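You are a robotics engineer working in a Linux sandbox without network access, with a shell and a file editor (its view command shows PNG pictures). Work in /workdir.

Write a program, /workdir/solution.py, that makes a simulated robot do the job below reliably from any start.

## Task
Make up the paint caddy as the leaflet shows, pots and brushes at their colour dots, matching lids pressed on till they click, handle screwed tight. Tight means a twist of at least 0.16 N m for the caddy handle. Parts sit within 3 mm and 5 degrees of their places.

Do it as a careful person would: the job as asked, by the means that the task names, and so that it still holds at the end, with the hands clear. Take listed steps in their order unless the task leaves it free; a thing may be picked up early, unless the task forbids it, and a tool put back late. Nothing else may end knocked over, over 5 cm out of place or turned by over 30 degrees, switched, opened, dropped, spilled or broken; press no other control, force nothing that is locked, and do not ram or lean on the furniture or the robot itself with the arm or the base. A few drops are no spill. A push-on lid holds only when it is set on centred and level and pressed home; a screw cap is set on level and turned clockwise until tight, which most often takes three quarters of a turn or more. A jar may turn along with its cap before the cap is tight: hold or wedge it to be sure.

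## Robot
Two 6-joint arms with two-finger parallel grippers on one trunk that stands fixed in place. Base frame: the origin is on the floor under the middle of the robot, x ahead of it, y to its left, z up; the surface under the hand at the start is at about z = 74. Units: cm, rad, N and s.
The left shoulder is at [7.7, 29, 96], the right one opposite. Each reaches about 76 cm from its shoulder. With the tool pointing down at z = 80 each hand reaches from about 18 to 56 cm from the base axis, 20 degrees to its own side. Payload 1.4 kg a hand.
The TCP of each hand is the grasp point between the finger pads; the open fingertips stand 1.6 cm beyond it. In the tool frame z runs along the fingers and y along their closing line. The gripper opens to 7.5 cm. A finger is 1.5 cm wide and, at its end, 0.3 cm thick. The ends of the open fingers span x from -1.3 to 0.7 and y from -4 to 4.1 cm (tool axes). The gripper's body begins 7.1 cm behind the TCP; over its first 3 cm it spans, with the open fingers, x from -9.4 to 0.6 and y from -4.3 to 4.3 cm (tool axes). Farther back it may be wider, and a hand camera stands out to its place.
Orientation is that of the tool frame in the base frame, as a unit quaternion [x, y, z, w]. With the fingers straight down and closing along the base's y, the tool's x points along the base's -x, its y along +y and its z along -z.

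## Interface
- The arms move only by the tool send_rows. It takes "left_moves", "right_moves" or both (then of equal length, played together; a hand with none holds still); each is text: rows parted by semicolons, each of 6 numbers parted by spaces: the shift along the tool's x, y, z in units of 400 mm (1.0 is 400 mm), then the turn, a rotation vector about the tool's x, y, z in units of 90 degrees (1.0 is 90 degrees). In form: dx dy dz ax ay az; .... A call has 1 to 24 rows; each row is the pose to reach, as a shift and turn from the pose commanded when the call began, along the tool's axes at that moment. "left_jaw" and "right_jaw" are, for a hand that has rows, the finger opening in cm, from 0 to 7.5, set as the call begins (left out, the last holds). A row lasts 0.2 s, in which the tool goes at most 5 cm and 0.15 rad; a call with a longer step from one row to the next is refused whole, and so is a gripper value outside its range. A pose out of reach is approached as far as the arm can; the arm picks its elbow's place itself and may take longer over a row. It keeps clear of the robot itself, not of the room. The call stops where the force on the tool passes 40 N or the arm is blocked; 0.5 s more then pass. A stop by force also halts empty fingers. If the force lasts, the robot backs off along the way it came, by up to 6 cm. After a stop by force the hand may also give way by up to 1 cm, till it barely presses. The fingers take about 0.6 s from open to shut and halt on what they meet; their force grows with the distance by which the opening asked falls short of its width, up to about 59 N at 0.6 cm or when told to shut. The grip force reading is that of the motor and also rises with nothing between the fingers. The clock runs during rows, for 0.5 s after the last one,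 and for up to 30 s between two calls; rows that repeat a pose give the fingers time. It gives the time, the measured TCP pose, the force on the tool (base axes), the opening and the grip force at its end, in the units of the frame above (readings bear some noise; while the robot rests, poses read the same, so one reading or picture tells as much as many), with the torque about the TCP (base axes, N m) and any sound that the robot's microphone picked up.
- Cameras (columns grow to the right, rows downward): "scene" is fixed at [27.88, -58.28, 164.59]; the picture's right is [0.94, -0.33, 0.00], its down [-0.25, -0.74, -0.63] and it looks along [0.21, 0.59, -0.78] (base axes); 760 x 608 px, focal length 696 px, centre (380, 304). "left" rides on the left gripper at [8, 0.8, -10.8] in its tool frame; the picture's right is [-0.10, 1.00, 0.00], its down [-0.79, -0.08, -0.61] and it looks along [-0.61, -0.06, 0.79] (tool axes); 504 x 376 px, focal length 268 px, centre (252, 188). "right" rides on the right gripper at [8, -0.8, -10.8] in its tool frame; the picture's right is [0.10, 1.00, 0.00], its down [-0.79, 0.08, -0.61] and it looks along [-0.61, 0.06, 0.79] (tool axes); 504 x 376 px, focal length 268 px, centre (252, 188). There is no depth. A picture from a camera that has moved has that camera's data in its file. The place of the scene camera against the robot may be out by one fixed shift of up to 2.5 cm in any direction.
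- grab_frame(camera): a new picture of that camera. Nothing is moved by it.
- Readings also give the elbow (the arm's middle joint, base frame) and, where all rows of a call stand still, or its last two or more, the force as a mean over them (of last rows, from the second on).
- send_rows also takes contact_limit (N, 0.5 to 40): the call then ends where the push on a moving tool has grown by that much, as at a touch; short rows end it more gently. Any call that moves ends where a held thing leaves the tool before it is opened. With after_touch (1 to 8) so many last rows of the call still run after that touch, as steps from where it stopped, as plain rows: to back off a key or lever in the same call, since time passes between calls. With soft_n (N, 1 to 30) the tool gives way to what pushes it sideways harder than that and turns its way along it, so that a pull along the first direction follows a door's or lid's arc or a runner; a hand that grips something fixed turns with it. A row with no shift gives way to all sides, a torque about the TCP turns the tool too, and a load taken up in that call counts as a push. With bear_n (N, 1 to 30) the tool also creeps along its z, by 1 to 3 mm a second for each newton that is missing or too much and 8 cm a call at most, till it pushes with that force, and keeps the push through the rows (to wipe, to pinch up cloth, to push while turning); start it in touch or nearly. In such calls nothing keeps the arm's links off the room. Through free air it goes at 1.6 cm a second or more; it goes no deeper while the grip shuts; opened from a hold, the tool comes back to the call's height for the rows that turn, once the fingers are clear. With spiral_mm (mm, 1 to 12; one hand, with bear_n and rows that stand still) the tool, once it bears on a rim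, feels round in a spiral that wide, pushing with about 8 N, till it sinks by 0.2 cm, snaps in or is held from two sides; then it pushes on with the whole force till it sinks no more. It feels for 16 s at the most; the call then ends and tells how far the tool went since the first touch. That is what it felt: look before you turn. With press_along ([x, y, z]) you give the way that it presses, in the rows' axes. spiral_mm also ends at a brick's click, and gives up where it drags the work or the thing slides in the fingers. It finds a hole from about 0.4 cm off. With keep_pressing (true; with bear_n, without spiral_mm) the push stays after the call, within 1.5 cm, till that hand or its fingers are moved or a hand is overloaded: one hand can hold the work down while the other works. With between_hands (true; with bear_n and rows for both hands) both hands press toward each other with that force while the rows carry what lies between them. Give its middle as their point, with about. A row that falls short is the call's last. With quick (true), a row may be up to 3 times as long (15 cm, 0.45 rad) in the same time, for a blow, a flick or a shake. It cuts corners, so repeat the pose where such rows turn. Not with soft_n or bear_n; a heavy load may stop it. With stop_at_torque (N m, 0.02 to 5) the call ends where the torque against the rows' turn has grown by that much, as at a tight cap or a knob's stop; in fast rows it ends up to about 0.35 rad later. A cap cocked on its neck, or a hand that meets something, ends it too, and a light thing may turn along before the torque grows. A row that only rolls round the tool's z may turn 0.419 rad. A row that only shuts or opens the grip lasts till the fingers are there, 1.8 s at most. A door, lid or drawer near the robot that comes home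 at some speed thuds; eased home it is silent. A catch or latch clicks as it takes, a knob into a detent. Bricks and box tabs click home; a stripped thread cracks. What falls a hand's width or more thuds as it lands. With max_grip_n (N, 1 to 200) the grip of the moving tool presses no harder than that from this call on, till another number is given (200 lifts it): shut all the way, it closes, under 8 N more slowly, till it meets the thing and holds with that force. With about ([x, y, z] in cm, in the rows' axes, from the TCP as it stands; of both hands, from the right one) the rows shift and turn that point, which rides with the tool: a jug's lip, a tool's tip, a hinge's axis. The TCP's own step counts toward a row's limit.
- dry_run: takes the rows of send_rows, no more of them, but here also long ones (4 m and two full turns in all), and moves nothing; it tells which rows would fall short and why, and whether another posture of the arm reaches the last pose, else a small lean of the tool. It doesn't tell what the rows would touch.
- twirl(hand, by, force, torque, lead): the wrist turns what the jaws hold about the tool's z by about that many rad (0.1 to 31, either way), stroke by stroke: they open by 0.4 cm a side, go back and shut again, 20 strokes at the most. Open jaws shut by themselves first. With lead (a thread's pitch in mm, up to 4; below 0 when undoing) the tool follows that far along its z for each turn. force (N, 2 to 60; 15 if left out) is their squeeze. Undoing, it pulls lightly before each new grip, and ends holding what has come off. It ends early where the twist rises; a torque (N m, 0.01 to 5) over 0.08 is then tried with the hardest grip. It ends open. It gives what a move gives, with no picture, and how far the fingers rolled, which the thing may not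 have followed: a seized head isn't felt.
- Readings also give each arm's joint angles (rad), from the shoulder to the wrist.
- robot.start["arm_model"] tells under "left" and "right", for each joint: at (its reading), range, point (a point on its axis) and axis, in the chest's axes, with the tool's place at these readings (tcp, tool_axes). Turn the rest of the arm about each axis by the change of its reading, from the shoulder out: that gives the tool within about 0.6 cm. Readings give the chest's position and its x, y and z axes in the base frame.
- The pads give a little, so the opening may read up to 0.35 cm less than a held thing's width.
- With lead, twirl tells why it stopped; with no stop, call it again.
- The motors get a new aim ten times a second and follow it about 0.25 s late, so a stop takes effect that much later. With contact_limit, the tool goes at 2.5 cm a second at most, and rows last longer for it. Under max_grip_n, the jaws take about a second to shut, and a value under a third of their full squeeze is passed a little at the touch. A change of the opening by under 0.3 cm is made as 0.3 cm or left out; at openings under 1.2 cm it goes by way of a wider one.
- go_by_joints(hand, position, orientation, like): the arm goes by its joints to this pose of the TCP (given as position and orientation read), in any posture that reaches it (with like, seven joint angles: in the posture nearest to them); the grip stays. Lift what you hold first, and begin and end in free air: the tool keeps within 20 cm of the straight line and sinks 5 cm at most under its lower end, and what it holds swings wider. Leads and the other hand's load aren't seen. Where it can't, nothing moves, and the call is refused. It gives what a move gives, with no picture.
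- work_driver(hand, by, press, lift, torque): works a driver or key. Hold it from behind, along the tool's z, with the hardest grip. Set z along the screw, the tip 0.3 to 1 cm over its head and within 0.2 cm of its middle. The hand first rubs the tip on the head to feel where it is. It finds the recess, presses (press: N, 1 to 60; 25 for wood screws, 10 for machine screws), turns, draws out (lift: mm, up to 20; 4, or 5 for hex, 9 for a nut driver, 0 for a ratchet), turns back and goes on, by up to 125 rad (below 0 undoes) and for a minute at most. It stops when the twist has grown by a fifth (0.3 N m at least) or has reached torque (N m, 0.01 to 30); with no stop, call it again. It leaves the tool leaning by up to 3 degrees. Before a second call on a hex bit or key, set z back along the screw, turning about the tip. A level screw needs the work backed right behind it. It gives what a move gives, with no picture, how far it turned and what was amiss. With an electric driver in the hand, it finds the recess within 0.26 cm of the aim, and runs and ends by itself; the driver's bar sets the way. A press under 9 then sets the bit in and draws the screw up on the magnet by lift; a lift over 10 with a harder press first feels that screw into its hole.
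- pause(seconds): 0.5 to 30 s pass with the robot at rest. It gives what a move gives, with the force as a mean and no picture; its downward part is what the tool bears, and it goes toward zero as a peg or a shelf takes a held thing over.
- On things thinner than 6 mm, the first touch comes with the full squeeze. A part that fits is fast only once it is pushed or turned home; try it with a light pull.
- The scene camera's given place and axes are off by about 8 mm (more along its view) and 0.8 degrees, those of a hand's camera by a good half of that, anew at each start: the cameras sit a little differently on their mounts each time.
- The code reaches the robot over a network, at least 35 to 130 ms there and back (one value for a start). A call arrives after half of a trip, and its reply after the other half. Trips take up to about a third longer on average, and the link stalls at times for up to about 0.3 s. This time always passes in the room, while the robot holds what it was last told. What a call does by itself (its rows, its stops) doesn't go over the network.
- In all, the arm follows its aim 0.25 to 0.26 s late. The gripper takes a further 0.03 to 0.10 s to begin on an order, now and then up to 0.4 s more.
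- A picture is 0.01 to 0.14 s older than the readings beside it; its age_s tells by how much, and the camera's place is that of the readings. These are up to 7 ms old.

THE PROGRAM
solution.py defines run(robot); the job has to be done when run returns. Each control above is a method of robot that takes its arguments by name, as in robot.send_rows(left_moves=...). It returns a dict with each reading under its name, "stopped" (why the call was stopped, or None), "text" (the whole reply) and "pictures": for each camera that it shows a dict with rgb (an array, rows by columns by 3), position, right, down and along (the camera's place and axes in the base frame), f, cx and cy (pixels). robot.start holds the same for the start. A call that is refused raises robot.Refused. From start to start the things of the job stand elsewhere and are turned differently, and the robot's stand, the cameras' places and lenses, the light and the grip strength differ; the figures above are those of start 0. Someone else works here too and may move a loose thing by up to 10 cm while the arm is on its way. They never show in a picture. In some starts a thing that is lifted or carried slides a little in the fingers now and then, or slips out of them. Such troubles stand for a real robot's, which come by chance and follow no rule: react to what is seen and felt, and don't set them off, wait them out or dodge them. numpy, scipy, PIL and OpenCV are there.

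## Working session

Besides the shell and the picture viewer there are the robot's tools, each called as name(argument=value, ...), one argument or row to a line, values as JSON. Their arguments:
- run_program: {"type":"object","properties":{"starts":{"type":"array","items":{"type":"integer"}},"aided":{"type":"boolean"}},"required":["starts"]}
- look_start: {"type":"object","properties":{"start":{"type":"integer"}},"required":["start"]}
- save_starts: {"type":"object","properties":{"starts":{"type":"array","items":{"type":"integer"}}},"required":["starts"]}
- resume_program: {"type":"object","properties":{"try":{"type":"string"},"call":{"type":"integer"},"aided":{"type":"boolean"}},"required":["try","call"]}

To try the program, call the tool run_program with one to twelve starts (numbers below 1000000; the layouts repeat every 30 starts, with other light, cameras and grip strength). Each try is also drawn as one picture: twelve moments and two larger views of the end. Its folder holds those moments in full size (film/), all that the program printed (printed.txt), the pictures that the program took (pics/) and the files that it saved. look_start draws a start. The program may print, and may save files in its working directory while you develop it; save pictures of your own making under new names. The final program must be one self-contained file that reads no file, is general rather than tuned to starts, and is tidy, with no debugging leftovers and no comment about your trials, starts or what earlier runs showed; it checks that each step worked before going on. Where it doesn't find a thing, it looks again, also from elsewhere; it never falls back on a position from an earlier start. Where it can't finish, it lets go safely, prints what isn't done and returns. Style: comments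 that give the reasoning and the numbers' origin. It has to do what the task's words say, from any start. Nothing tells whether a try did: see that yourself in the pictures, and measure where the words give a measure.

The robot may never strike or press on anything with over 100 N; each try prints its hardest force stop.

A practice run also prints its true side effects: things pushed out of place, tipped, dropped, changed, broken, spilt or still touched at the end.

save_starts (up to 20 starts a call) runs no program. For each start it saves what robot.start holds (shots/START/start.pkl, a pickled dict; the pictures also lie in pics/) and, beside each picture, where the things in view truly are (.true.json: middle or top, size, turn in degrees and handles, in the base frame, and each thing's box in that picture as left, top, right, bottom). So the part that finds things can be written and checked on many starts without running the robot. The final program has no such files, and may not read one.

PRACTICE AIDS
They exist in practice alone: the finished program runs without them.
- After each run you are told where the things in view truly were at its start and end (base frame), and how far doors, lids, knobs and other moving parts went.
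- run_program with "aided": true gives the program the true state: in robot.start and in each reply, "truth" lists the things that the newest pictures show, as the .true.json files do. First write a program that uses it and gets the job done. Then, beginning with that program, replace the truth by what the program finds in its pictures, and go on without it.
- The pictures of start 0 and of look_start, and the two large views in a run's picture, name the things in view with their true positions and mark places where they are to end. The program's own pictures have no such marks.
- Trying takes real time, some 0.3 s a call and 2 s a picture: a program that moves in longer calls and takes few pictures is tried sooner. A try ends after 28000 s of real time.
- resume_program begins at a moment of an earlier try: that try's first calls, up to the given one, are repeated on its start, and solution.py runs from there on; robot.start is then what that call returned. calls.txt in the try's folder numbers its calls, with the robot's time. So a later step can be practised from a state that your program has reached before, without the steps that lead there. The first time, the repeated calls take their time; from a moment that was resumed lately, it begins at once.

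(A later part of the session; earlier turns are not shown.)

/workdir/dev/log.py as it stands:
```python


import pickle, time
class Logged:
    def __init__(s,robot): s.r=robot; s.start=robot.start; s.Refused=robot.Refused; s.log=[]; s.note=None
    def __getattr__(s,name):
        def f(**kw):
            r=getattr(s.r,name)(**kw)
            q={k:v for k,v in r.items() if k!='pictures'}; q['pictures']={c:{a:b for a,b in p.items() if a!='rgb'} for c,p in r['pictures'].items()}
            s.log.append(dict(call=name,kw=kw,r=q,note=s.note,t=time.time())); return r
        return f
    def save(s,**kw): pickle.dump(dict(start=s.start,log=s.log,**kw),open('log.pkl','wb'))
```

```bash
cd /workdir/dev; ls -la . src; wc -l src/*.py; cat build.sh
```

```text
.:
total 2540
drwxr-xr-x 3 agent agent    4096 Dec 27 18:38 .
drwxr-xr-x 9 agent agent    4096 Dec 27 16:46 ..
-rw-r--r-- 1 agent agent     690 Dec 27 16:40 a1.py
-rw-r--r-- 1 agent agent     672 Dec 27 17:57 a2.py
-rw-r--r-- 1 agent agent    3156 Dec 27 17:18 aid.py
-rw-r--r-- 1 agent agent    2221 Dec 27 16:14 base.py
-rwxr-xr-x 1 agent agent     135 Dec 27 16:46 build.sh
-rw-r--r-- 1 agent agent  214005 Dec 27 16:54 cal.pkl
-rw-r--r-- 1 agent agent     464 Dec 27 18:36 ed.py
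-rw-r--r-- 1 agent agent    2857 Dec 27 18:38 env.py
-rw-r--r-- 1 agent agent    1368 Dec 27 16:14 exp1.py
-rw-r--r-- 1 agent agent    1451 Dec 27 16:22 exp2.py
-rw-r--r-- 1 agent agent    1447 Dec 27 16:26 exp3.py
-rw-r--r-- 1 agent agent    1839 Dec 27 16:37 expA.py
-rw-r--r-- 1 agent agent     987 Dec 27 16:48 expB.py
-rw-r--r-- 1 agent agent    1073 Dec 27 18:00 expC.py
-rw-r--r-- 1 agent agent    1246 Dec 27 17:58 expD.py
-rw-r--r-- 1 agent agent    5444 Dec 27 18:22 expE.py
-rw-r--r-- 1 agent agent     637 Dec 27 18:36 expF.py
-rw-r--r-- 1 agent agent 1056438 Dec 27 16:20 fits.pkl
-rw-r--r-- 1 agent agent   14526 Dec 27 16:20 fits.txt
-rw-r--r-- 1 agent agent 1054147 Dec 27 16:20 fits2.pkl
-rw-r--r-- 1 agent agent    3427 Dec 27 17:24 fitshape.py
-rw-r--r-- 1 agent agent    2772 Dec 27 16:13 kin.py
-rw-r--r-- 1 agent agent     575 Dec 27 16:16 load.py
-rw-r--r-- 1 agent agent     575 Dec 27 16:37 log.py
-rw-r--r-- 1 agent agent     544 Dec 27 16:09 mont.py
drwxr-xr-x 2 agent agent    4096 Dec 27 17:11 src
-rw-r--r-- 1 agent agent     298 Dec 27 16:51 sv.py
-rw-r--r-- 1 agent agent    1403 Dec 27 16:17 t1.py
-rw-r--r-- 1 agent agent    2267 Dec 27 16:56 t10.py
-rw-r--r-- 1 agent agent     217 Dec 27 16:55 t11.py
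-rw-r--r-- 1 agent agent    1552 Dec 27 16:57 t12.py
-rw-r--r-- 1 agent agent     753 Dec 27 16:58 t13.py
-rw-r--r-- 1 agent agent     339 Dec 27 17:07 t14.py
-rw-r--r-- 1 agent agent    1038 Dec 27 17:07 t15.py
-rw-r--r-- 1 agent agent     778 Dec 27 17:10 t16.py
-rw-r--r-- 1 agent agent     384 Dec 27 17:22 t17.py
-rw-r--r-- 1 agent agent     640 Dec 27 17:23 t18.py
-rw-r--r-- 1 agent agent     819 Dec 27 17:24 t19.py
-rw-r--r-- 1 agent agent    1726 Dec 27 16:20 t2.py
-rw-r--r-- 1 agent agent     236 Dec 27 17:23 t20.py
-rw-r--r-- 1 agent agent     955 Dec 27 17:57 t21.py
-rw-r--r-- 1 agent agent     769 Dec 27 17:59 t22.py
-rw-r--r-- 1 agent agent     399 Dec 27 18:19 t23.py
-rw-r--r-- 1 agent agent     484 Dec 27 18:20 t24.py
-rw-r--r-- 1 agent agent     535 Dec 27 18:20 t25.py
-rw-r--r-- 1 agent agent     783 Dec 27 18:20 t26.py
-rw-r--r-- 1 agent agent     542 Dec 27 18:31 t27.py
-rw-r--r-- 1 agent agent    1159 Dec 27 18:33 t28.py
-rw-r--r-- 1 agent agent     441 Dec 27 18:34 t29.py
-rw-r--r-- 1 agent agent    2525 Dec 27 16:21 t3.py
-rw-r--r-- 1 agent agent    1335 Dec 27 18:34 t30.py
-rw-r--r-- 1 agent agent     452 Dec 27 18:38 t31.py
-rw-r--r-- 1 agent agent     974 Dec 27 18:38 t32.py
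-rw-r--r-- 1 agent agent    1210 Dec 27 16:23 t4.py
-rw-r--r-- 1 agent agent    1564 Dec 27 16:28 t5.py
-rw-r--r-- 1 agent agent    3746 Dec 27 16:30 t6.py
-rw-r--r-- 1 agent agent     976 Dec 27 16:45 t7.py
-rw-r--r-- 1 agent agent     883 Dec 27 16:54 t8.py
-rw-r--r-- 1 agent agent    3083 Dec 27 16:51 t9.py
-rw-r--r-- 1 agent agent     635 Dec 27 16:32 truths.py
-rw-r--r-- 1 agent agent    5779 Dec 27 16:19 vis0.py
-rw-r--r-- 1 agent agent    1230 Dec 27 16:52 zoom.py

src:
total 104
drwxr-xr-x 2 agent agent  4096 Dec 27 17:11 .
drwxr-xr-x 3 agent agent  4096 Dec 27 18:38 ..
-rw-r--r-- 1 agent agent  4578 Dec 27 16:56 10_kin.py
-rw-r--r-- 1 agent agent  8182 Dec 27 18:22 20_vision.py
-rw-r--r-- 1 agent agent 15244 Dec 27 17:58 30_arm.py
-rw-r--r-- 1 agent agent  6093 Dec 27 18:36 40_caddy.py
-rw-r--r-- 1 agent agent  4824 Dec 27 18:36 45_things.py
-rw-r--r-- 1 agent agent 11349 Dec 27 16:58 47_find.py
-rw-r--r-- 1 agent agent  5112 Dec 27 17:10 50_plan.py
-rw-r--r-- 1 agent agent  4900 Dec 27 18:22 55_grasp.py
-rw-r--r-- 1 agent agent  8071 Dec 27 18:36 70_bench.py
-rw-r--r-- 1 agent agent  8317 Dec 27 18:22 80_skills.py
  112 src/10_kin.py
  157 src/20_vision.py
  279 src/30_arm.py
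  115 src/40_caddy.py
   91 src/45_things.py
  189 src/47_find.py
  108 src/50_plan.py
   86 src/55_grasp.py
  145 src/70_bench.py
  157 src/80_skills.py
 1439 total
#!/bin/sh
cd /workdir/dev; cat src/[1-8]*.py log.py "$@" > ../solution.py; python -m py_compile ../solution.py && wc -l ../solution.py
```

```bash
cd /workdir/dev; cat src/10_kin.py src/20_vision.py
```

```text
import collections
import copy
import itertools

import cv2
import numpy as np
from scipy import ndimage
from scipy.optimize import least_squares
from scipy.spatial.transform import Rotation

rad, deg, norm = np.radians, np.degrees, np.linalg.norm
UP = np.array([0.0, 0.0, 1.0])


# ---------------------------------------------------------------- geometry

def rot(axis, angle):
    """Rotation matrices about 'x', 'y' or 'z', for any array of angles."""
    angle = np.asarray(angle, float)
    i = 'xyz'.index(axis)
    j, k = (i + 1) % 3, (i + 2) % 3
    R = np.zeros(angle.shape + (3, 3))
    R[..., i, i] = 1
    R[..., j, j] = R[..., k, k] = np.cos(angle)
    R[..., k, j] = np.sin(angle)
    R[..., j, k] = -np.sin(angle)
    return R


def turn(vector):
    return Rotation.from_rotvec(vector).as_matrix()


def rotvec(R):
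    return Rotation.from_matrix(R).as_rotvec()


def unit(v):
    return v / (norm(v, axis=-1, keepdims=True) + 1e-12)


def apply(R, v):
    return np.einsum('...ij,...j->...i', R, v)


def aim(heading, pitch, roll=0):
    """Tool axes for fingers that lean from straight down by `pitch` toward `heading` (degrees)."""
    return rot('z', rad(heading)) @ rot('y', -rad(pitch)) @ rot('x', rad(roll)) @ np.diag([-1.0, 1.0, -1.0])


class Kinematics:
    """The arm as a turntable, three parallel hinges and a two-axis wrist, sized from the robot's own arm model."""

    JOINTS = [0, 1, 3, 4, 5, 6]  # the third of the seven readings is a dummy

    def __init__(self, model, chest):
        at = np.array(model['at'])[self.JOINTS]
        point = np.array(model['point'])[self.JOINTS] + chest
        axis = np.array(model['axis'], float)[self.JOINTS]
        side = np.sign(axis[0, 2])
        self.sign = np.array([side, 1, 1, 1, side, side])
        self.zero = np.array([0, 0, 0, 0, np.pi / 2, 0])
        self.range = np.sort((np.array(model['range'])[self.JOINTS] - self.zero[:, None]) * self.sign[:, None], axis=1)
        self.base = np.r_[point[0, :2], point[1, 2]]
        forearm = point[3] - point[2]
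        wrist = point[4] + axis[4] * ((point[5] - point[4]) @ axis[4])
        self.links = norm(point[1, :2] - point[0, :2]), norm(point[2] - point[1]), norm(forearm), norm(wrist - point[3])
        self.bend = at[1] + at[2] - np.arctan2(norm(forearm[:2]), forearm[2])
        self.tool = np.array(model['tool_axes']) @ (np.array(model['tcp']) + chest - wrist)

    def angles(self, reading):
        return (np.array(reading)[self.JOINTS] - self.zero) * self.sign

    def chain(self, q):
        """The joints' axes, a point on each, and the TCP's position and axes."""
        l0, l1, l2, l3 = self.links
        A = rot('z', q[..., 0])
        shoulder = self.base + l0 * A[..., 0]
        elbow = shoulder + l1 * (A @ rot('y', q[..., 1]))[..., 2]
        hinge = elbow + l2 * (A @ rot('y', q[..., 1] + q[..., 2] - self.bend))[..., 2]
        B = A @ rot('y', q[..., 1] + q[..., 2] + q[..., 3])
        wrist = hinge + l3 * B[..., 2]
        R = B @ rot('x', q[..., 4]) @ rot('z', q[..., 5])
        axes = np.stack([A[..., 2], A[..., 1], A[..., 1], A[..., 1], B[..., 0], R[..., 2]], -2)
        points = np.stack([self.base + 0 * shoulder, shoulder, elbow, hinge, wrist, wrist], -2)
        return axes, points, wrist + R @ self.tool, R

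    def pose(self, q):
        return self.chain(q)[2:]

    def solve(self, p, R):
        """Joint angles for any array of poses, elbow up; NaN where the pose is out of reach."""
        l0, l1, l2, l3 = self.links
        w = p - R @ self.tool - self.base
        q0 = np.arctan2(w[..., 1], w[..., 0])
        M = rot('z', -q0) @ R
        slope = np.arctan2(M[..., 0, 2], M[..., 2, 2]) % (2 * np.pi)
        r = np.hypot(w[..., 0], w[..., 1]) - l0 - l3 * np.sin(slope)
        z = w[..., 2] - l3 * np.cos(slope)
        cosine = (r * r + z * z - l1 * l1 - l2 * l2) / (2 * l1 * l2)
        fold = np.arccos(np.where(np.abs(cosine) <= 1, cosine, np.nan))
        q1 = np.arctan2(r, z) - np.arctan2(l2 * np.sin(fold), l1 + l2 * np.cos(fold))
        q2 = fold + self.bend
        q4 = -np.arcsin(np.clip(M[..., 1, 2], -1, 1))
        q5 = np.arctan2(M[..., 1, 0], M[..., 1, 1])
        return np.stack(np.broadcast_arrays(q0, q1, q2, slope - q1 - q2, q4, q5), -1)

    def margin(self, q):
        """Radians left to the nearest joint limit; a nearly straight elbow counts as one."""
        room = np.minimum(q - self.range[:, 0], self.range[:, 1] - q)
        room[..., 2] = np.minimum(room[..., 2], (q[..., 2] - self.bend - 0.2) / 2)
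        return np.nan_to_num(room.min(-1), nan=-1)


# ---------------------------------------------------------------- pictures

class View:
    """A picture with the place of its camera; `hidden` marks the pixels that fingers or other things cover."""

    def __init__(self, picture, p=None, R=None):
        if R is None:
            p = np.array(picture['position'])
            R = Rotation.from_matrix(np.c_[picture['right'], picture['down'], picture['along']]).as_matrix()
        self.p, self.R, self.f = p, R, picture['f']
        self.centre = np.array([picture['cx'], picture['cy']]) - 0.5  # array indices count pixel middles
        self.rgb = picture['rgb'].astype(np.float32)
        self.hidden = np.zeros(self.rgb.shape[:2], np.uint8)

    def project(self, P):
        Q = (P - self.p) @ self.R
        return Q[..., :2] / np.maximum(Q[..., 2:], 0.5) * self.f + self.centre

    def shows(self, uv, border=3):
        height, width = self.hidden.shape
        u, v = np.rint(uv[..., 0]).astype(int), np.rint(uv[..., 1]).astype(int)
        inside = (u >= border) & (u < width - border) & (v >= border) & (v < height - border)
        return inside & (self.hidden[np.clip(v, 0, height - 1), np.clip(u, 0, width - 1)] == 0)

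    def cover(self, P, grow=3):
        """Hides what lies behind the convex body round the points P."""
        hull = cv2.convexHull(np.rint(self.project(P)).astype(np.int32))
        cv2.fillConvexPoly(self.hidden, hull, 1)
        cv2.polylines(self.hidden, [hull], True, 1, 2 * grow)

    def covered(self, bodies):
        """A copy in which these convex bodies are hidden too."""
        other = copy.copy(self)
        other.hidden = self.hidden.copy()
        for P in bodies:
            if ((P - self.p) @ self.R[:, 2]).min() > 1:
                other.cover(P)
        return other

    def seen_from(self, p, R):
        """A copy whose camera is given in the frame with origin p and axes R."""
        other = copy.copy(self)
        other.p, other.R = (self.p - p) @ R, R.T @ self.R
        return other

    def normals(self, P, tangents):
        """Unit normals in the picture of curves through P, on the right hand of their tangents."""
        t = unit(self.project(P + 0.01 * tangents) - self.project(P))
        return np.c_[-t[:, 1], t[:, 0]]


def sample(image, uv, how=cv2.INTER_LINEAR):
    flat = uv.reshape(-1, 1, 2).astype(np.float32)
    step = 30000  # remap takes fewer than 2**15 rows
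    parts = [cv2.remap(image, flat[i:i + step], None, how, borderMode=cv2.BORDER_REPLICATE)
             for i in range(0, max(len(flat), 1), step) if len(flat)]
    return np.concatenate(parts or [np.zeros(0)]).reshape(uv.shape[:-1] + image.shape[2:])


# Brightness and two opponent colours. Brightness counts less, as shade and shadow make edges in it alone.
OPPONENT = np.array([[0.577, 0.577, 0.577], [0.707, -0.707, 0], [0.408, 0.408, -0.816]]) * [[0.45], [1], [1]]


def find_edges(view, uv, normals, reach, tint):
    """How far along each normal the best edge lies (px) and its step; `tint` is the colour step looked for, if known."""
    s = np.arange(-reach - 1, reach + 1.01, 0.5)
    profile = sample(view.rgb, uv[:, None] + s[:, None] * normals[:, None], cv2.INTER_CUBIC)
    step = profile[:, 2:] - profile[:, :-2]
    step = norm(step @ OPPONENT.T, axis=2) if tint is None else np.einsum('ijk,ik->ij', step, tint)
    s = s[1:-1]
    peak = (step[:, 1:-1] >= step[:, 2:]) & (step[:, 1:-1] >= step[:, :-2])
    k = ((step * np.exp(-0.5 * (s / reach) ** 2))[:, 1:-1] * peak).argmax(1) + 1
    i = np.arange(len(k))
    a, b, c = step[i, k - 1], step[i, k], step[i, k + 1]
    return s[k] + np.clip(0.25 * (a - c) / np.minimum(a - 2 * b + c, -1e-6), -0.25, 0.25), b * peak[i, k - 1]


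Fit = collections.namedtuple('Fit', 'p R information matched visible')


def align(views, outline, p, R, prior, reaches, faint=4):
    """Shifts and turns a rigid model till its outline lies on the edges in the pictures.

    outline(view, p, R) gives points, their normals in the picture and their colour steps. `prior` is the inverse
    covariance of the shift (cm) and turn (rad) from where it begins. Edges are sought `reaches` px away, round by round.
    """
    p0, R0, information, matched, visible = p, R, prior, 0, 0
    for reach in reaches:
        slopes, misses, visible = [np.zeros((0, 6))], [np.zeros(0)], 0
        for view in views:
            P, normals, tint = outline(view, p, R)
            uv, depth = view.project(P), (P - view.p) @ view.R[:, 2]
            keep = view.shows(uv) & (depth > 2)
            if not keep.any():
                continue
            P, normals, uv, depth = P[keep], normals[keep], uv[keep], depth[keep]
            miss, step = find_edges(view, uv, normals, reach, None if tint is None else tint[keep])
            push = np.c_[normals * view.f, -np.sum(normals * (uv - view.centre), 1)] / depth[:, None] @ view.R.T
            slopes.append(np.c_[push, np.cross(P - p, push)][step > faint])
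            misses.append(miss[step > faint])
            visible += len(P)
        J, miss = np.vstack(slopes), np.concatenate(misses)
        drift, x = np.r_[p - p0, rotvec(R @ R0.T)], np.zeros(6)
        for scale in (reach / 2, reach / 3, reach / 4, reach / 5):
            # Neighbouring edge points share their errors, so each counts as good to 0.8 px and no better.
            weight = 1 / (1 + ((miss - J @ x) / scale) ** 2) / max(0.8, reach / 4) ** 2
            information = (J.T * weight) @ J + prior
            x = np.linalg.solve(information, (J.T * weight) @ miss - prior @ drift)
        p, R = p + x[:3], turn(x[3:]) @ R
        matched = int(np.sum(np.abs(miss - J @ x) < 0.8))
    return Fit(p, R, information - prior, matched, visible)


def spread(shift, angle):
    """The prior for `align` from standard deviations in cm and degrees, each one number or three."""
    return np.diag(1 / np.r_[np.broadcast_to(shift, 3), rad(np.broadcast_to(angle, 3))] ** 2)


def ring(radius, count):
    a = np.arange(count) * 2 * np.pi / count
    return radius * np.c_[np.cos(a), np.sin(a), 0 * a]


# ---------------------------------------------------------------- the gripper's shape

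# One finger in tool axes as (x, distance outward from its pad, z), measured from its outline in the pictures.
FINGER = np.array([
    (-0.3, 0, 1.6), (0.7, 0, 1.6), (-0.3, 0.25, 1.6), (0.7, 0.25, 1.6),
    (0.7, 0, 0.6), (0.7, 0.42, 0.6), (-1.3, 0, 0.55), (-1.3, 0.4, 0.55), (-0.3, 0.45, 0.5),
    (0.7, 0, -0.4), (0.7, 0.6, -0.4), (-2.2, 0, -0.4), (-2.2, 0.6, -0.4), (-0.7, 0.65, -0.4),
    (0.7, 0, -1.7), (0.7, 1.0, -1.7), (-3.1, 0, -1.3), (-3.1, 0.8, -1.3), (-1.2, 1.0, -1.5),
    (0.7, 0, -3), (0.7, 1.5, -3), (-4.9, 0, -3.1), (-4.9, 1.5, -3.1), (-2, 1.7, -3), (-4, 0, -2.2),
    (0.7, 0, -4.6), (0.7, 2.8, -4.6), (-6.7, 0, -4.2), (-6.7, 2.3, -4.2), (-3, 2.8, -4.6), (-5.8, 0, -3.65),
    (-9, 0, -4.7), (-9, 2.8, -4.7), (-9, 2.8, -6), (0.7, 2.8, -6), (-4, 2.8, -6), (-7.9, 0, -4.45)])
# Stretches of it that stand out against the background: two ends, the side of the background, points on it.
FINGER_EDGES = [((0.7, 0.298, 1.3), (0.7, 0.547, -0.1), 1, 14), ((0.7, 0.595, -0.71), (0.7, 1.271, -2.48), 1, 16),
                ((-0.55, -0.012, 1.34), (-1.2, -0.006, 0.655), -1, 8), ((-1.48, -0.007, 0.365), (-2.92, 0.097, -1.115), -1, 12)]
PALM = np.array([(x, y, -4.7) for x in (0.7, -1.5, -4, -6.5, -9) for y in (-1.5, 0, 1.5)]
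                + [(x, y, z) for x in (0.6, -2.7, -6, -9.4) for y in (-4.3, -2, 0, 2, 4.3) for z in (-6, -8.6)])


def finger(side, gap, points=FINGER):
    return (points + [0, gap / 2, 0]) * [1, side, 1]


def finger_outline(view, p, R):
    """The edges of both fingers at the opening of that picture; the fingers are darker than what lies behind."""
    points, tangents = [], []
    for side in (-1, 1):
        for a, b, outward, count in FINGER_EDGES[:4 if view.gap > 2.5 else 2]:
            line = finger(side, view.gap, np.linspace(a, b, count))
            points.append(line)
            tangents.append(np.tile((line[0] - line[1]) * outward * side, (count, 1)))
    P = p + np.vstack(points) @ R.T
    return P, view.normals(P, np.vstack(tangents) @ R.T), np.full(P.shape, 0.577)
```

```bash
cd /workdir/dev; cat src/30_arm.py src/40_caddy.py src/45_things.py
```

```text
# ---------------------------------------------------------------- one arm

class Trouble(Exception):
    """A step did not work; the text tells why."""


class Arm:
    """An arm with soft, sticking joints whose readings are off by degrees: its command, and a model of where it truly is."""

    STIFFNESS = np.array([80.0, 80, 80, 10, 10, 10])  # N m/rad, from the force read at known command offsets
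    # Friction stops each joint this far short of its command, moving up and moving down. Refined as the arm moves.
    TRAIL = rad([[0.33, 1.3, 0.9, 1.25, 0.95, 0.8], [-0.33, -1.7, -1.25, -1.3, -0.95, -0.8]])
    # The errors of the readings, as expected and their spread (from fits to pictures of the caddy). For each joint:
    # zero offset, sag per unit of weight, play and gain. Then shift and tilt of the shoulder and of the camera's mount.
    EXPECTED = np.r_[rad([0, 0, -1.75, 1.1, 0, 0]), rad([0, 0.07, 0.46, 0.1, 0, 0]), -rad([0.14, 0.13, 0.07, 0, 0.12, 0.02]),
                     rad([0, 0, 0, 0.3, 0, 0.2]), 0, 0, 0, rad([0, -0.85]), np.zeros(6)]
    SPREAD = np.r_[rad([5, 1, 1.2, 2.5, 2.5, 2.5]), rad([0.01, 0.04, 0.15, 0.3, 0.5, 0.1]), rad([0.04] * 6),
                   rad([0.2, 0.3, 0.3, 0.4, 0.5, 0.4]), 4, 4, 0.4, rad([0.3, 0.3]), [0.5] * 3, rad([0.4] * 3)]
    MIDDLE = rad([0, 25, 75, 65, 0, 0])  # the usual posture, about which the gains count

    def __init__(self, robot, side):
        start = robot.start
        self.robot, self.side = robot, side
        self.kin = Kinematics(start['arm_model'][side], np.array(start['chest position']))
        self.trail, self.errors = self.TRAIL.copy(), self.EXPECTED.copy()
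        self.read(start)
        self.command = self.q.copy()
        p, R = self.kin.pose(self.q)
        given = View(start['pictures'][side])
        self.mount = R.T @ (given.p - p), R.T @ given.R
        self.sightings, self.finger_fit = [], None
        self.load = None  # the thing in the fingers
        self.heard = ''

    def read(self, reply):
        # The joints read to 0.0005 rad and the TCP to 0.01 cm, so the TCP's reading sharpens the joints'.
        q = self.kin.angles(reply[self.side + '_joint angles'])
        axes, points, tcp, _ = self.kin.chain(q)
        J, miss = np.cross(axes, tcp - points).T, np.array(reply[self.side + '_position']) - tcp
        self.q = q + J.T @ np.linalg.solve(J @ J.T + np.eye(3) * (0.01 / 0.0005) ** 2, miss)
        self.gap = reply[self.side + '_finger_gap']
        self.reply = reply

    # -- where it truly is

    def slack(self):
        """To which side each joint's play is taken up, -1 to 1."""
        return np.tanh(2 * (self.command - self.q) / self.TRAIL[0])

    def weight(self, q):
        """The torque of the arm's own weight on each joint (kg dm), from rough masses of its four main parts."""
        axes, points, _, R = self.kin.chain(q)
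        middles = [(points[..., i, :] + points[..., i + 1, :]) / 2 for i in (1, 2, 3)] + [points[..., 4, :] + 6 * R[..., 2]]
        torque = np.zeros_like(q)
        for middle, mass, borne_by in zip(middles, (1.3, 1.0, 0.5, 0.8), (2, 3, 4, 6)):
            lever = middle[..., None, :] - points
            torque[..., :borne_by] += mass / 10 * (lever[..., 0] * axes[..., 1] - lever[..., 1] * axes[..., 0])[..., :borne_by]
        return torque

    def true_angles(self, q, slack, x, weight=None):
        return q + x[:6] + x[6:12] * (self.weight(q) if weight is None else weight) + x[12:18] * slack + x[18:24] * (q - self.MIDDLE)

    def chain(self, q, slack=0.0, errors=None, weight=None):
        """The joints' true axes and points and the tool's true pose at the readings q."""
        x = self.errors if errors is None else errors
        axes, points, p, R = self.kin.chain(self.true_angles(q, slack, x, weight))
        tilt, base = rot('x', x[27]) @ rot('y', x[28]), self.kin.base
        return axes @ tilt.T, (points - base) @ tilt.T + base + x[24:27], (p - base) @ tilt.T + base + x[24:27], tilt @ R

    def pose(self, q=None):
        """The true TCP position and tool axes, now or at the readings q."""
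        return (self.chain(self.q, self.slack()) if q is None else self.chain(q))[2:]

    def readings_for(self, p, R):
        x, base = self.errors, self.kin.base
        tilt = rot('x', x[27]) @ rot('y', x[28])
        true = self.kin.solve((p - base - x[24:27]) @ tilt + base, tilt.T @ R)
        q = true - x[:6]
        for _ in range(2):
            q = q + true - self.true_angles(q, 0, x)
        return q

    def jacobian(self, point, q=None):
        """Shift (cm) and turn of a point that rides with the tool, per radian of each joint."""
        axes, points, _, _ = self.chain(self.q if q is None else q)
        return np.c_[np.cross(axes, point - points), axes].T

    def on_mount(self, p, R, errors=None):
        """The camera's place and axes for a pose of the tool."""
        x = self.errors if errors is None else errors
        return p + R @ (self.mount[0] + x[29:32]), R @ turn(x[32:35]) @ self.mount[1]

    def locate(self, view):
        """Places a picture of this hand's camera by the model as it now stands."""
        view.tool = self.chain(*view.state)[2:]
        view.p, view.R = self.on_mount(*view.tool)

    # -- looking

    def look(self):
        """A picture from the hand's camera, placed by the arm's model, with the gripper's own parts hidden."""
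        self.read(self.robot.pause(seconds=0.5))  # the joints creep on for a moment after a move
        p, R = self.pose()
        view = View(self.robot.grab_frame(camera=self.side)['pictures'][self.side], *self.on_mount(p, R))
        view.arm, view.gap, view.tool, view.state = self, self.gap, (p, R), (self.q, self.slack())
        for side in (-1, 1):
            view.cover(p + finger(side, self.gap) @ R.T)
        view.cover(p + PALM @ R.T)
        return view

    def fit_fingers(self, views):
        """Finds how the camera sits on its mount from the outline of the fingers, in pictures at different openings."""
        plain = []
        for view in views:
            view = copy.copy(view)
            (view.p, view.R), view.hidden = self.mount, np.zeros_like(view.hidden)
            plain.append(view)
        # The mount's error turns about the camera, which a turn about the TCP mimics only together with a shift.
        lever = np.eye(6)
        lever[:3, 3:] = np.cross(self.mount[0], np.eye(3)).T * -1
        prior = lever.T @ spread(0.5, 0.4) @ lever
        self.finger_fit = align(plain, finger_outline, np.zeros(3), np.eye(3), prior, (24, 16, 10, 6, 4, 3, 2, 2), 6)
        self.calibrate()

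    def note(self, view, fit, p, R):
        """Keeps a fit of the caddy, which stands at p and R, as one more measurement of the arm's errors."""
        q, slack = view.state
        J = self.jacobian(p, q)
        # Besides the picture's own uncertainty, the model misses each joint by about 0.06 degrees.
        covariance = np.linalg.inv(fit.information + spread(5, 20)) + J @ J.T * rad(0.06) ** 2 + np.linalg.inv(spread(0.02, 0.02))
        self.sightings.append((q, slack, view.R.T @ (fit.p - view.p), view.R.T @ fit.R @ R.T, p,
                               np.linalg.inv(np.linalg.cholesky(covariance))))
        self.calibrate()

    def calibrate(self):
        """Least squares for the errors over all sightings of the caddy and the fit of the fingers."""
        if self.sightings:
            q, slack, seen_p, seen_R, true_p, whiten = map(np.array, zip(*self.sightings))
            weight = self.weight(q)
        if self.finger_fit:
            root = np.linalg.cholesky(self.finger_fit.information + spread(5, 20)).T
            fingers = self.mount[1].T @ (self.finger_fit.p - self.mount[0]), self.mount[1].T @ self.finger_fit.R

        def misses(x):
            parts = [(x - self.EXPECTED) / self.SPREAD]
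            if self.finger_fit:
                p, R = self.on_mount(np.zeros(3), np.eye(3), x)
                parts.append(root @ np.r_[p + R @ fingers[0], rotvec(R @ fingers[1])])
            if self.sightings:
                p, R = self.on_mount(*self.chain(q, slack, x, weight)[2:], x)
                parts.append(apply(whiten, np.c_[p + apply(R, seen_p) - true_p, rotvec(R @ seen_R)]).ravel())
            return np.concatenate(parts)

        result = least_squares(misses, self.errors, x_scale=self.SPREAD, loss='soft_l1', f_scale=2.5, max_nfev=60, ftol=1e-4)
        self.errors, self.misfit = result.x, result.fun

    # -- moving

    def send(self, path, jaw=None, **options):
        """Commands these joint angles one after the other, in rows within the robot's 5 cm and 0.15 rad."""
        rows, a = [], self.command
        for b in path:
            (pa, Ra), (pb, Rb) = self.kin.pose(a), self.kin.pose(b)
            count = int(max(norm(pb - pa) / 4, norm(rotvec(Ra.T @ Rb)) / 0.12, np.abs(b - a).max() / 0.15)) + 1
            rows += [a + (b - a) * (i + 1) / count for i in range(count)]
            a = b
        rows = np.clip(rows, self.kin.range[:, 0] + 0.004, self.kin.range[:, 1] - 0.004)
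        rows[:, 2] = np.maximum(rows[:, 2], self.kin.bend + 0.12)  # a straight elbow would make the robot cut the row short
        if jaw is not None:
            options[self.side + '_jaw'] = float(np.clip(jaw, 0, 7.5))
        for i in range(0, len(rows), 24):
            (p0, R0), (P, R) = self.kin.pose(self.command), self.kin.pose(rows[i:i + 24])
            steps = np.c_[(P - p0) @ R0 / 40, rotvec(R0.T @ R) / (np.pi / 2)]
            options[self.side + '_moves'] = ';'.join(' '.join('%.6f' % v for v in step) for step in steps)
            self.read(self.robot.send_rows(**options))
            self.command = rows[i:i + 24][-1]
            self.heard += self.reply['text']
            if self.reply['stopped'] or 'out of reach' in self.reply['text']:
                why = self.reply['stopped'] or 'out of reach'
                self.reset_command()
                raise Trouble('the %s arm was stopped: %s' % (self.side, why))

    def reset_command(self):
        """After a stop the robot has changed its command in a way that isn't told; a joint move sets it anew."""
        p, R = self.kin.pose(self.q)
        self.command = self.q.copy()
        for rise in (0.3, 1.5):
            goal = self.kin.solve(p + rise * UP, R)
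            try:
                self.read(self.robot.go_by_joints(hand=self.side, position=list(p + rise * UP), like=self.reply[self.side + '_joint angles'],
                                                  orientation=list(Rotation.from_matrix(R).as_quat())))
            except self.robot.Refused:
                continue
            self.command = self.q.copy() if np.isnan(goal).any() else goal
            return

    def lead(self, way):
        """What friction holds each joint back by, for ways from -1 (down) to 1 (up)."""
        return self.trail.mean(0) + np.clip(way, -1, 1) * (self.trail[0] - self.trail[1]) / 2

    def move(self, path, **options):
        """Takes the readings along `path` through free air: each joint's command runs ahead by its friction."""
        path = np.vstack([self.q, path])
        # Easing in over the last step halves the scatter of where the joints stick.
        path = np.vstack([path[:-1], path[-2] + np.array([0.55, 0.85, 0.97, 0.999, 1])[:, None] * (path[-1] - path[-2])])
        steps, whole = np.diff(path, axis=0), path[-1] - path[0]
        moving = np.abs(path - self.q).max(0) > rad(0.12)  # finer steps drown in the joints' sticking
        leads = self.lead(np.sign(steps))
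        # A joint that is to stay is left well inside its friction. The first row takes up most of the others' slack,
        # so that they set off together.
        resting = np.clip(self.command, self.q + self.lead(-0.7), self.q + self.lead(0.7))
        self.send(np.where(moving, np.vstack([self.q + self.lead(0.7 * np.sign(steps[0])), path[1:] + leads]), resting), **options)
        for j in np.flatnonzero((np.abs(whole) > rad(1)) & (steps[-1] * whole > 0)):
            way = int(whole[j] < 0)
            share = np.clip((self.command[j] - self.q[j]) / self.TRAIL[way, j], 0.5, 1.6)
            self.trail[way, j] += 0.25 * (share * self.TRAIL[way, j] - self.trail[way, j])

    def press(self, path, point, force, twist=(0, 0, 0), **options):
        """Goes along `path` in touch with something. The joints are springs, so commands that lie beyond the path by
        torque over stiffness make `point` (tool axes) push with `force` (N) and `twist` (N m): one for all rows, or one each."""
        p, R = self.pose(path)
        wrench = np.c_[np.broadcast_to(force, p.shape) / 100, np.broadcast_to(twist, p.shape)]
        give = np.array([w @ self.jacobian(at, q) for w, at, q in zip(wrench, p + R @ point, path)]) / self.STIFFNESS
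        # Friction is made up for in the direction in which a joint moves or, where it hardly does, pushes.
        steps = np.diff(np.vstack([self.q, path]), axis=0)
        self.send(path + give + self.lead(steps / rad(0.1) + 0.5 * np.clip(give / self.TRAIL[0], -1, 1)), **options)

    def relax(self):
        """Takes the push off all joints, where they stand."""
        self.send([self.q + self.lead(0)])

    def path(self, p, R):
        path = self.readings_for(p, R)
        if np.isnan(path).any():
            raise Trouble('the way is out of reach')
        return path

    def line(self, p, R, step=2.0):
        """The readings along a straight way of the tool from where it is to p and R."""
        p0, R0 = self.pose(self.q)
        w = rotvec(R @ R0.T)
        count = int(max(norm(p - p0) / step, norm(w) / rad(3 * step))) + 1
        t = np.arange(1, count + 1)[:, None] / count
        return self.path(p0 + t * (p - p0), turn(t * w) @ R0)

    def trim(self, point, goal, within, tries=4):
        """Brings `point` (tool axes) over or under `goal`. The big joints stick by 2 to 3 mm at the hand and the wrist's
        by a third of that, so the wrist does it alone where it can."""
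        for _ in range(tries):
            p, R = self.pose()
            miss = (goal - p - R @ point)[:2]
            if norm(miss) < within:
                return
            J = self.jacobian(p + R @ point)[:2]
            best = (np.inf,)
            for joints in ([3], [4], [3, 4], [1, 4], [2, 4], [0, 3], [0, 1], [0, 2]):
                step = np.zeros(6)
                step[joints] = np.linalg.lstsq(J[:, joints], miss, rcond=None)[0]
                full = self.jacobian(p + R @ point)
                cost = (norm(J @ step - miss) ** 2 + np.sum((J[:, joints] * rad(0.2)) ** 2)
                        + (0.15 * (full[2] @ step)) ** 2 + (0.05 * deg(norm(full[3:] @ step))) ** 2)
                best = min(best, (cost, step), key=lambda option: option[0])
            self.move([self.q + best[1]])

    def grip(self, jaw, **options):
        self.send([self.command], jaw=jaw, **options)

    # -- what it holds

    def load_pose(self):
        p, R = self.pose()
        return p + R @ self.load.held[0], R @ self.load.held[1]

    def tool_for(self, p, R):
        """Where the tool has to be for its load to have the middle p and the axes R."""
        R = R @ self.load.held[1].T
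        return p - R @ self.load.held[0], R


# ---------------------------------------------------------------- the caddy

TABLE, MAT, DECK = 74.0, 74.9, 78.4  # heights of the table, of the mat on it and of the caddy's top
# The caddy's top as measured in pictures (cm), from the middle of the six pot wells; the long side runs along y.
DECK_BOX = np.array([[-8.98, -18.22], [7.8, 9.52]])
MAT_BOX = np.array([[-11.5, -47.9], [21.1, 41.1]])  # the mat on which it stands
PEG = (7.05, 20.4)  # a pin of 1.4 cm on the mat
WELLS = [(x, y) for x in (4.2, -4.2) for y in (-6.4, 0, 6.4)]
WELL_DOTS = [(x, y) for x in (7.03, -7.24) for y in (-6.4, 0, 6.4)]
HOLES = [(5.3, y) for y in (-11.0, -13.8, -16.6)]
HOLE_DOTS = [(3.72, y) for _, y in HOLES]
BEAKER_WELL, STUD = (-3.5, -14.0), (0.0, -3.2)
CIRCLES = ([(c, 1.86, 28, True) for c in WELLS] + [(BEAKER_WELL, 2.55, 36, True)] + [(c, 0.48, 10, True) for c in HOLES]
           + [(c, 0.61, 14, False) for c in WELL_DOTS] + [(c, 0.42, 10, False) for c in HOLE_DOTS])
WOOD = np.array([200.0, 150, 100])


def woodiness(view):
    """0 to 1 for each pixel: how much it has the orange-brown of the caddy."""
    r, g, b = np.moveaxis(cv2.GaussianBlur(view.rgb, (0, 0), 1), 2, 0)
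    warm = (r - b) / (r + 20)
    hue = (g - b) / np.maximum(r - b, 1)
    return np.clip((warm - 0.12) / 0.15, 0, 1) * np.clip(1.6 - np.abs(hue - 0.48) / 0.22, 0, 1)


class Caddy:
    """The caddy's place. Everything else is measured against it, so an error in it shifts the whole scene alike."""

    def __init__(self, p, heading):
        self.p, self.R = np.r_[p, DECK], rot('z', heading)
        points, outward, self.owner = [], [], []
        for i, (centre, radius, count, _) in enumerate(CIRCLES):
            points.append(np.r_[centre, 0] + ring(radius, count))
            outward.append(ring(1, count))
            self.owner += [i] * count
        corners = self.corners()
        for a, b in zip(corners, np.roll(corners, -1, 0)):
            points.append(a + (b - a) * np.linspace(0.03, 0.97, 26)[:, None])
            outward.append(np.tile(unit(np.cross(b - a, UP)), (26, 1)))
            self.owner += [-1] * 26
        self.points, self.outward, self.owner = np.vstack(points), np.vstack(outward), np.array(self.owner)

    @staticmethod
    def corners():
        (x0, y0), (x1, y1) = DECK_BOX
        return np.array([[x0, y0, 0], [x1, y0, 0], [x1, y1, 0], [x0, y1, 0]])

    def at(self, xy, z=DECK):
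        return self.p + self.R @ np.r_[xy, z - DECK]

    def local(self, P):
        return (P - self.p) @ self.R

    def inside(self, P, box):
        """How far inside a box (given in the caddy's axes) the points lie, seen from above; below 0 outside."""
        xy = self.local(P)[..., :2]
        return np.minimum(xy - box[0], box[1] - xy).min(-1)

    def ground(self, P):
        return np.where(self.inside(P, MAT_BOX) > 0, MAT, TABLE)

    def outline(self, view, p, R):
        P, outward = p + self.points @ R.T, self.outward @ R.T
        # The colour steps outward: from a dark well or a dot of whatever colour to wood, and from wood to grey.
        centres = p + np.array([np.r_[c[0], 0] for c in CIRCLES]) @ R.T
        dots = WOOD - sample(view.rgb, view.project(centres))
        steps = np.where(np.array([c[3] for c in CIRCLES])[:, None], [110, 90, 70], dots)
        tint = unit(np.vstack([steps, [-0.75, 0, 0.66]]))[self.owner]
        # A side that faces the camera is of the same wood as the top, so the edge between them is left out.
        keep = (self.owner >= 0) | (np.sum((view.p - P) * outward, 1) < 0)
        return P[keep], view.normals(P, np.cross(R[:, 2], outward))[keep], tint[keep]

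    @staticmethod
    def template(xy):
        """How bright the wood is at points of the caddy's top: 1 on it, less in the wells and 0 beside it."""
        value = np.all((xy > DECK_BOX[0]) & (xy < DECK_BOX[1]), -1).astype(np.float32)
        for centre, radius, _, _ in CIRCLES[:7]:
            value[norm(xy - centre, axis=-1) < radius] = 0.5
        return value

    @classmethod
    def search(cls, view, middle, half, headings):
        """The best match in the picture, laid flat at the caddy's height, within `half` cm of `middle`: score, p, heading."""
        cell, size = 0.4, 21.0
        axis = np.arange(-half - size, half + size, cell)
        flat = np.stack(np.meshgrid(middle[0] + axis, middle[1] + axis, indexing='ij'), -1)
        P = np.concatenate([flat, np.full(flat.shape[:2] + (1,), DECK)], -1)
        uv = view.project(P)
        shown = view.shows(uv) & ((P - view.p) @ view.R[:, 2] > 2)
        wood = sample((woodiness(view) * view.rgb[..., 0]).astype(np.float32), uv) * shown
        wood = np.minimum(wood / np.percentile(np.r_[wood[wood > 30], 255], 60), 1)
        local = np.stack(np.meshgrid(*[np.arange(-size, size, cell)] * 2, indexing='ij'), -1)
        best = (-np.inf,)
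        for heading in headings:
            shape = cls.template(local @ rot('z', heading)[:2, :2])
            # Least squares over the shown pixels, against a picture without any caddy.
            gain = (2 * cv2.matchTemplate(wood.astype(np.float32), shape, cv2.TM_CCORR)
                    - cv2.matchTemplate(shown.astype(np.float32), shape ** 2, cv2.TM_CCORR)) / np.sum(shape ** 2)
            i, j = np.unravel_index(gain.argmax(), gain.shape)
            if gain[i, j] > best[0]:
                best = gain[i, j], flat[i, j] + size, heading
        return best

    def measure(self, view, rough):
        """Fits the caddy in a picture; `rough` when the camera's place may be off by centimetres and degrees."""
        if not rough:
            return align([view], self.outline, self.p, self.R, spread(0.6, 1.2), (7, 4, 3, 2, 2), 7)
        heading = rotvec(self.R)[2]
        _, xy, heading = self.search(view, self.p, 12, heading + rad(np.arange(-12, 13, 2)))
        p = np.r_[xy, DECK]
        fits = [align([view], self.outline, view.p + scale * (p - view.p), rot('z', heading), spread(3, 6),
                      (14, 12, 10, 8, 6, 4, 3, 2, 2), 7) for scale in (1, 0.93, 1.07)]
        return max(fits, key=lambda fit: fit.matched)


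# ---------------------------------------------------------------- the loose things

class Shape:
    """A body of revolution: convex parts, each a list of (radius, height over the middle) in cm."""

    def __init__(self, parts, rim=None, plain=None):
        self.parts, self.rim = parts, rim  # `rim` is a circle on top that shows as an edge inside the outline
        self.plain = len(parts) if plain is None else plain  # how many parts are round enough to be fitted
        self.clouds = [np.vstack([ring(r, 48) + h * UP for r, h in part]) for part in parts]
        self.radius, self.half = np.vstack(parts).max(0)

    def outline(self, view, p, R):
        polygons, found = [], []
        for cloud in self.clouds:
            P = p + cloud @ R.T
            uv = view.project(P)
            order = cv2.convexHull(uv.astype(np.float32), returnPoints=False)[:, 0]
            side = np.roll(uv[order], -1, 0) - uv[order]
            polygons.append((P[order], uv[order], unit(np.c_[side[:, 1], -side[:, 0]]), np.cumsum(norm(side, axis=1))))
        for i, (P, _, normals, length) in enumerate(polygons[:self.plain]):
            count = int(np.clip(length[-1] / 2.5, 20, 100))
            at = (np.arange(count) + 0.5) * length[-1] / count
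            k = np.minimum(np.searchsorted(length, at), len(P) - 1)
            back = ((length[k] - at) / (np.diff(length, prepend=0)[k] + 1e-9))[:, None]
            points = P[k] * back + P[(k + 1) % len(P)] * (1 - back)
            uv, keep = view.project(points), np.ones(count, bool)
            for _, corners, outward, _ in polygons[:i] + polygons[i + 1:]:
                keep &= (uv @ outward.T - np.sum(corners * outward, 1)).max(1) > 0.3
            found.append((points[keep], normals[k][keep]))
        if self.rim:
            outward = ring(1, 40) @ R.T
            P = p + self.rim[0] * outward + self.rim[1] * R[:, 2]
            toward = unit(view.p - P)
            keep = (np.sum(toward * outward, 1) > 0.25) & (toward @ R[:, 2] > 0.1)
            found.append((P[keep], view.normals(P, np.cross(R[:, 2], outward))[keep]))
        return np.vstack([f[0] for f in found]), np.vstack([f[1] for f in found]), None


SHAPES = {
    'pot': Shape([[(1.58, -2.1), (1.79, -1.86), (1.79, 1.42)], [(1.61, 1.42), (1.61, 2.1)]]),
    'lid': Shape([[(1.94, -0.55), (1.96, 0.55)]], rim=(1.96, 0.55)),
    'beaker': Shape([[(2.5, -3.3), (2.5, 3.3)]], rim=(2.38, 3.3)),
    'handle': Shape([[(0.91, -5.35), (0.91, -3.4), (0.66, 0.67)], [(0.66, 0.67), (0.89, 2.88)],
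                     [(0.89, 2.88), (1.56, 3.48), (1.56, 4.79), (1.11, 5.35)]]),
    'brush': Shape([[(0.28, -8.4), (0.435, -8.1), (0.435, 1.2), (0.38, 3.6)], [(0.38, 3.6), (0.8, 6.3), (0.8, 8.4)]], plain=1),
}


def upright(axis):
    """Axes whose z lies along `axis`, by the shortest turn from upright."""
    side = np.cross(UP, axis)
    return turn(unit(side) * np.arctan2(norm(side), axis[2]))


class Thing:
    """A loose thing; p (its middle) and R (z along its axis, to its top) are None until it has been seen."""

    def __init__(self, kind, colour):
        self.kind, self.colour, self.shape = kind, colour, SHAPES[kind]
        self.name = '%s %s' % (colour, kind)
        self.size = np.hypot(self.shape.radius, self.shape.half)
        self.p = self.R = self.held = None
        self.placed = False

    def lying(self, count):
        """The height of its middle and its axes when it lies on its side, for so many directions."""
        rise = 0.065 if self.kind == 'handle' else 0  # it lies on its knob and its foot
        height = {'handle': 1.27, 'brush': 0.45}.get(self.kind, self.shape.radius)
        return [(height, upright(unit(axis + rise * UP))) for axis in ring(1, count)]

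    def distance(self, P):
        along = (P - self.p) @ self.R[:, 2]
        across = np.sqrt(np.maximum(np.sum((P - self.p) ** 2, -1) - along ** 2, 0))
        least = np.inf
        for part in self.shape.parts[-2:] if self.kind == 'pot' else self.shape.parts:
            (_, low), (radius, high) = np.min(part, 0), np.max(part, 0)
            a, b = across - radius, np.abs(along - (low + high) / 2) - (high - low) / 2
            least = np.minimum(least, np.hypot(np.maximum(a, 0), np.maximum(b, 0)) + np.minimum(np.maximum(a, b), 0))
        return least

    def hulls(self):
        return [self.p + cloud[::3] @ self.R.T for cloud in self.shape.clouds]

    def balls(self, p, R):
        """Points on its surface as balls without radius, for a middle at p and axes R."""
        heights = np.linspace(-self.shape.half, self.shape.half, int(self.shape.half) + 2)
        radii = np.interp(heights, *np.vstack(self.shape.parts).T[::-1])
        P = np.vstack([ring(r, 8 if r > 1 else 4) + h * UP for r, h in zip(radii, heights)])
        return np.c_[p + P @ R.T, np.zeros(len(P))]
```

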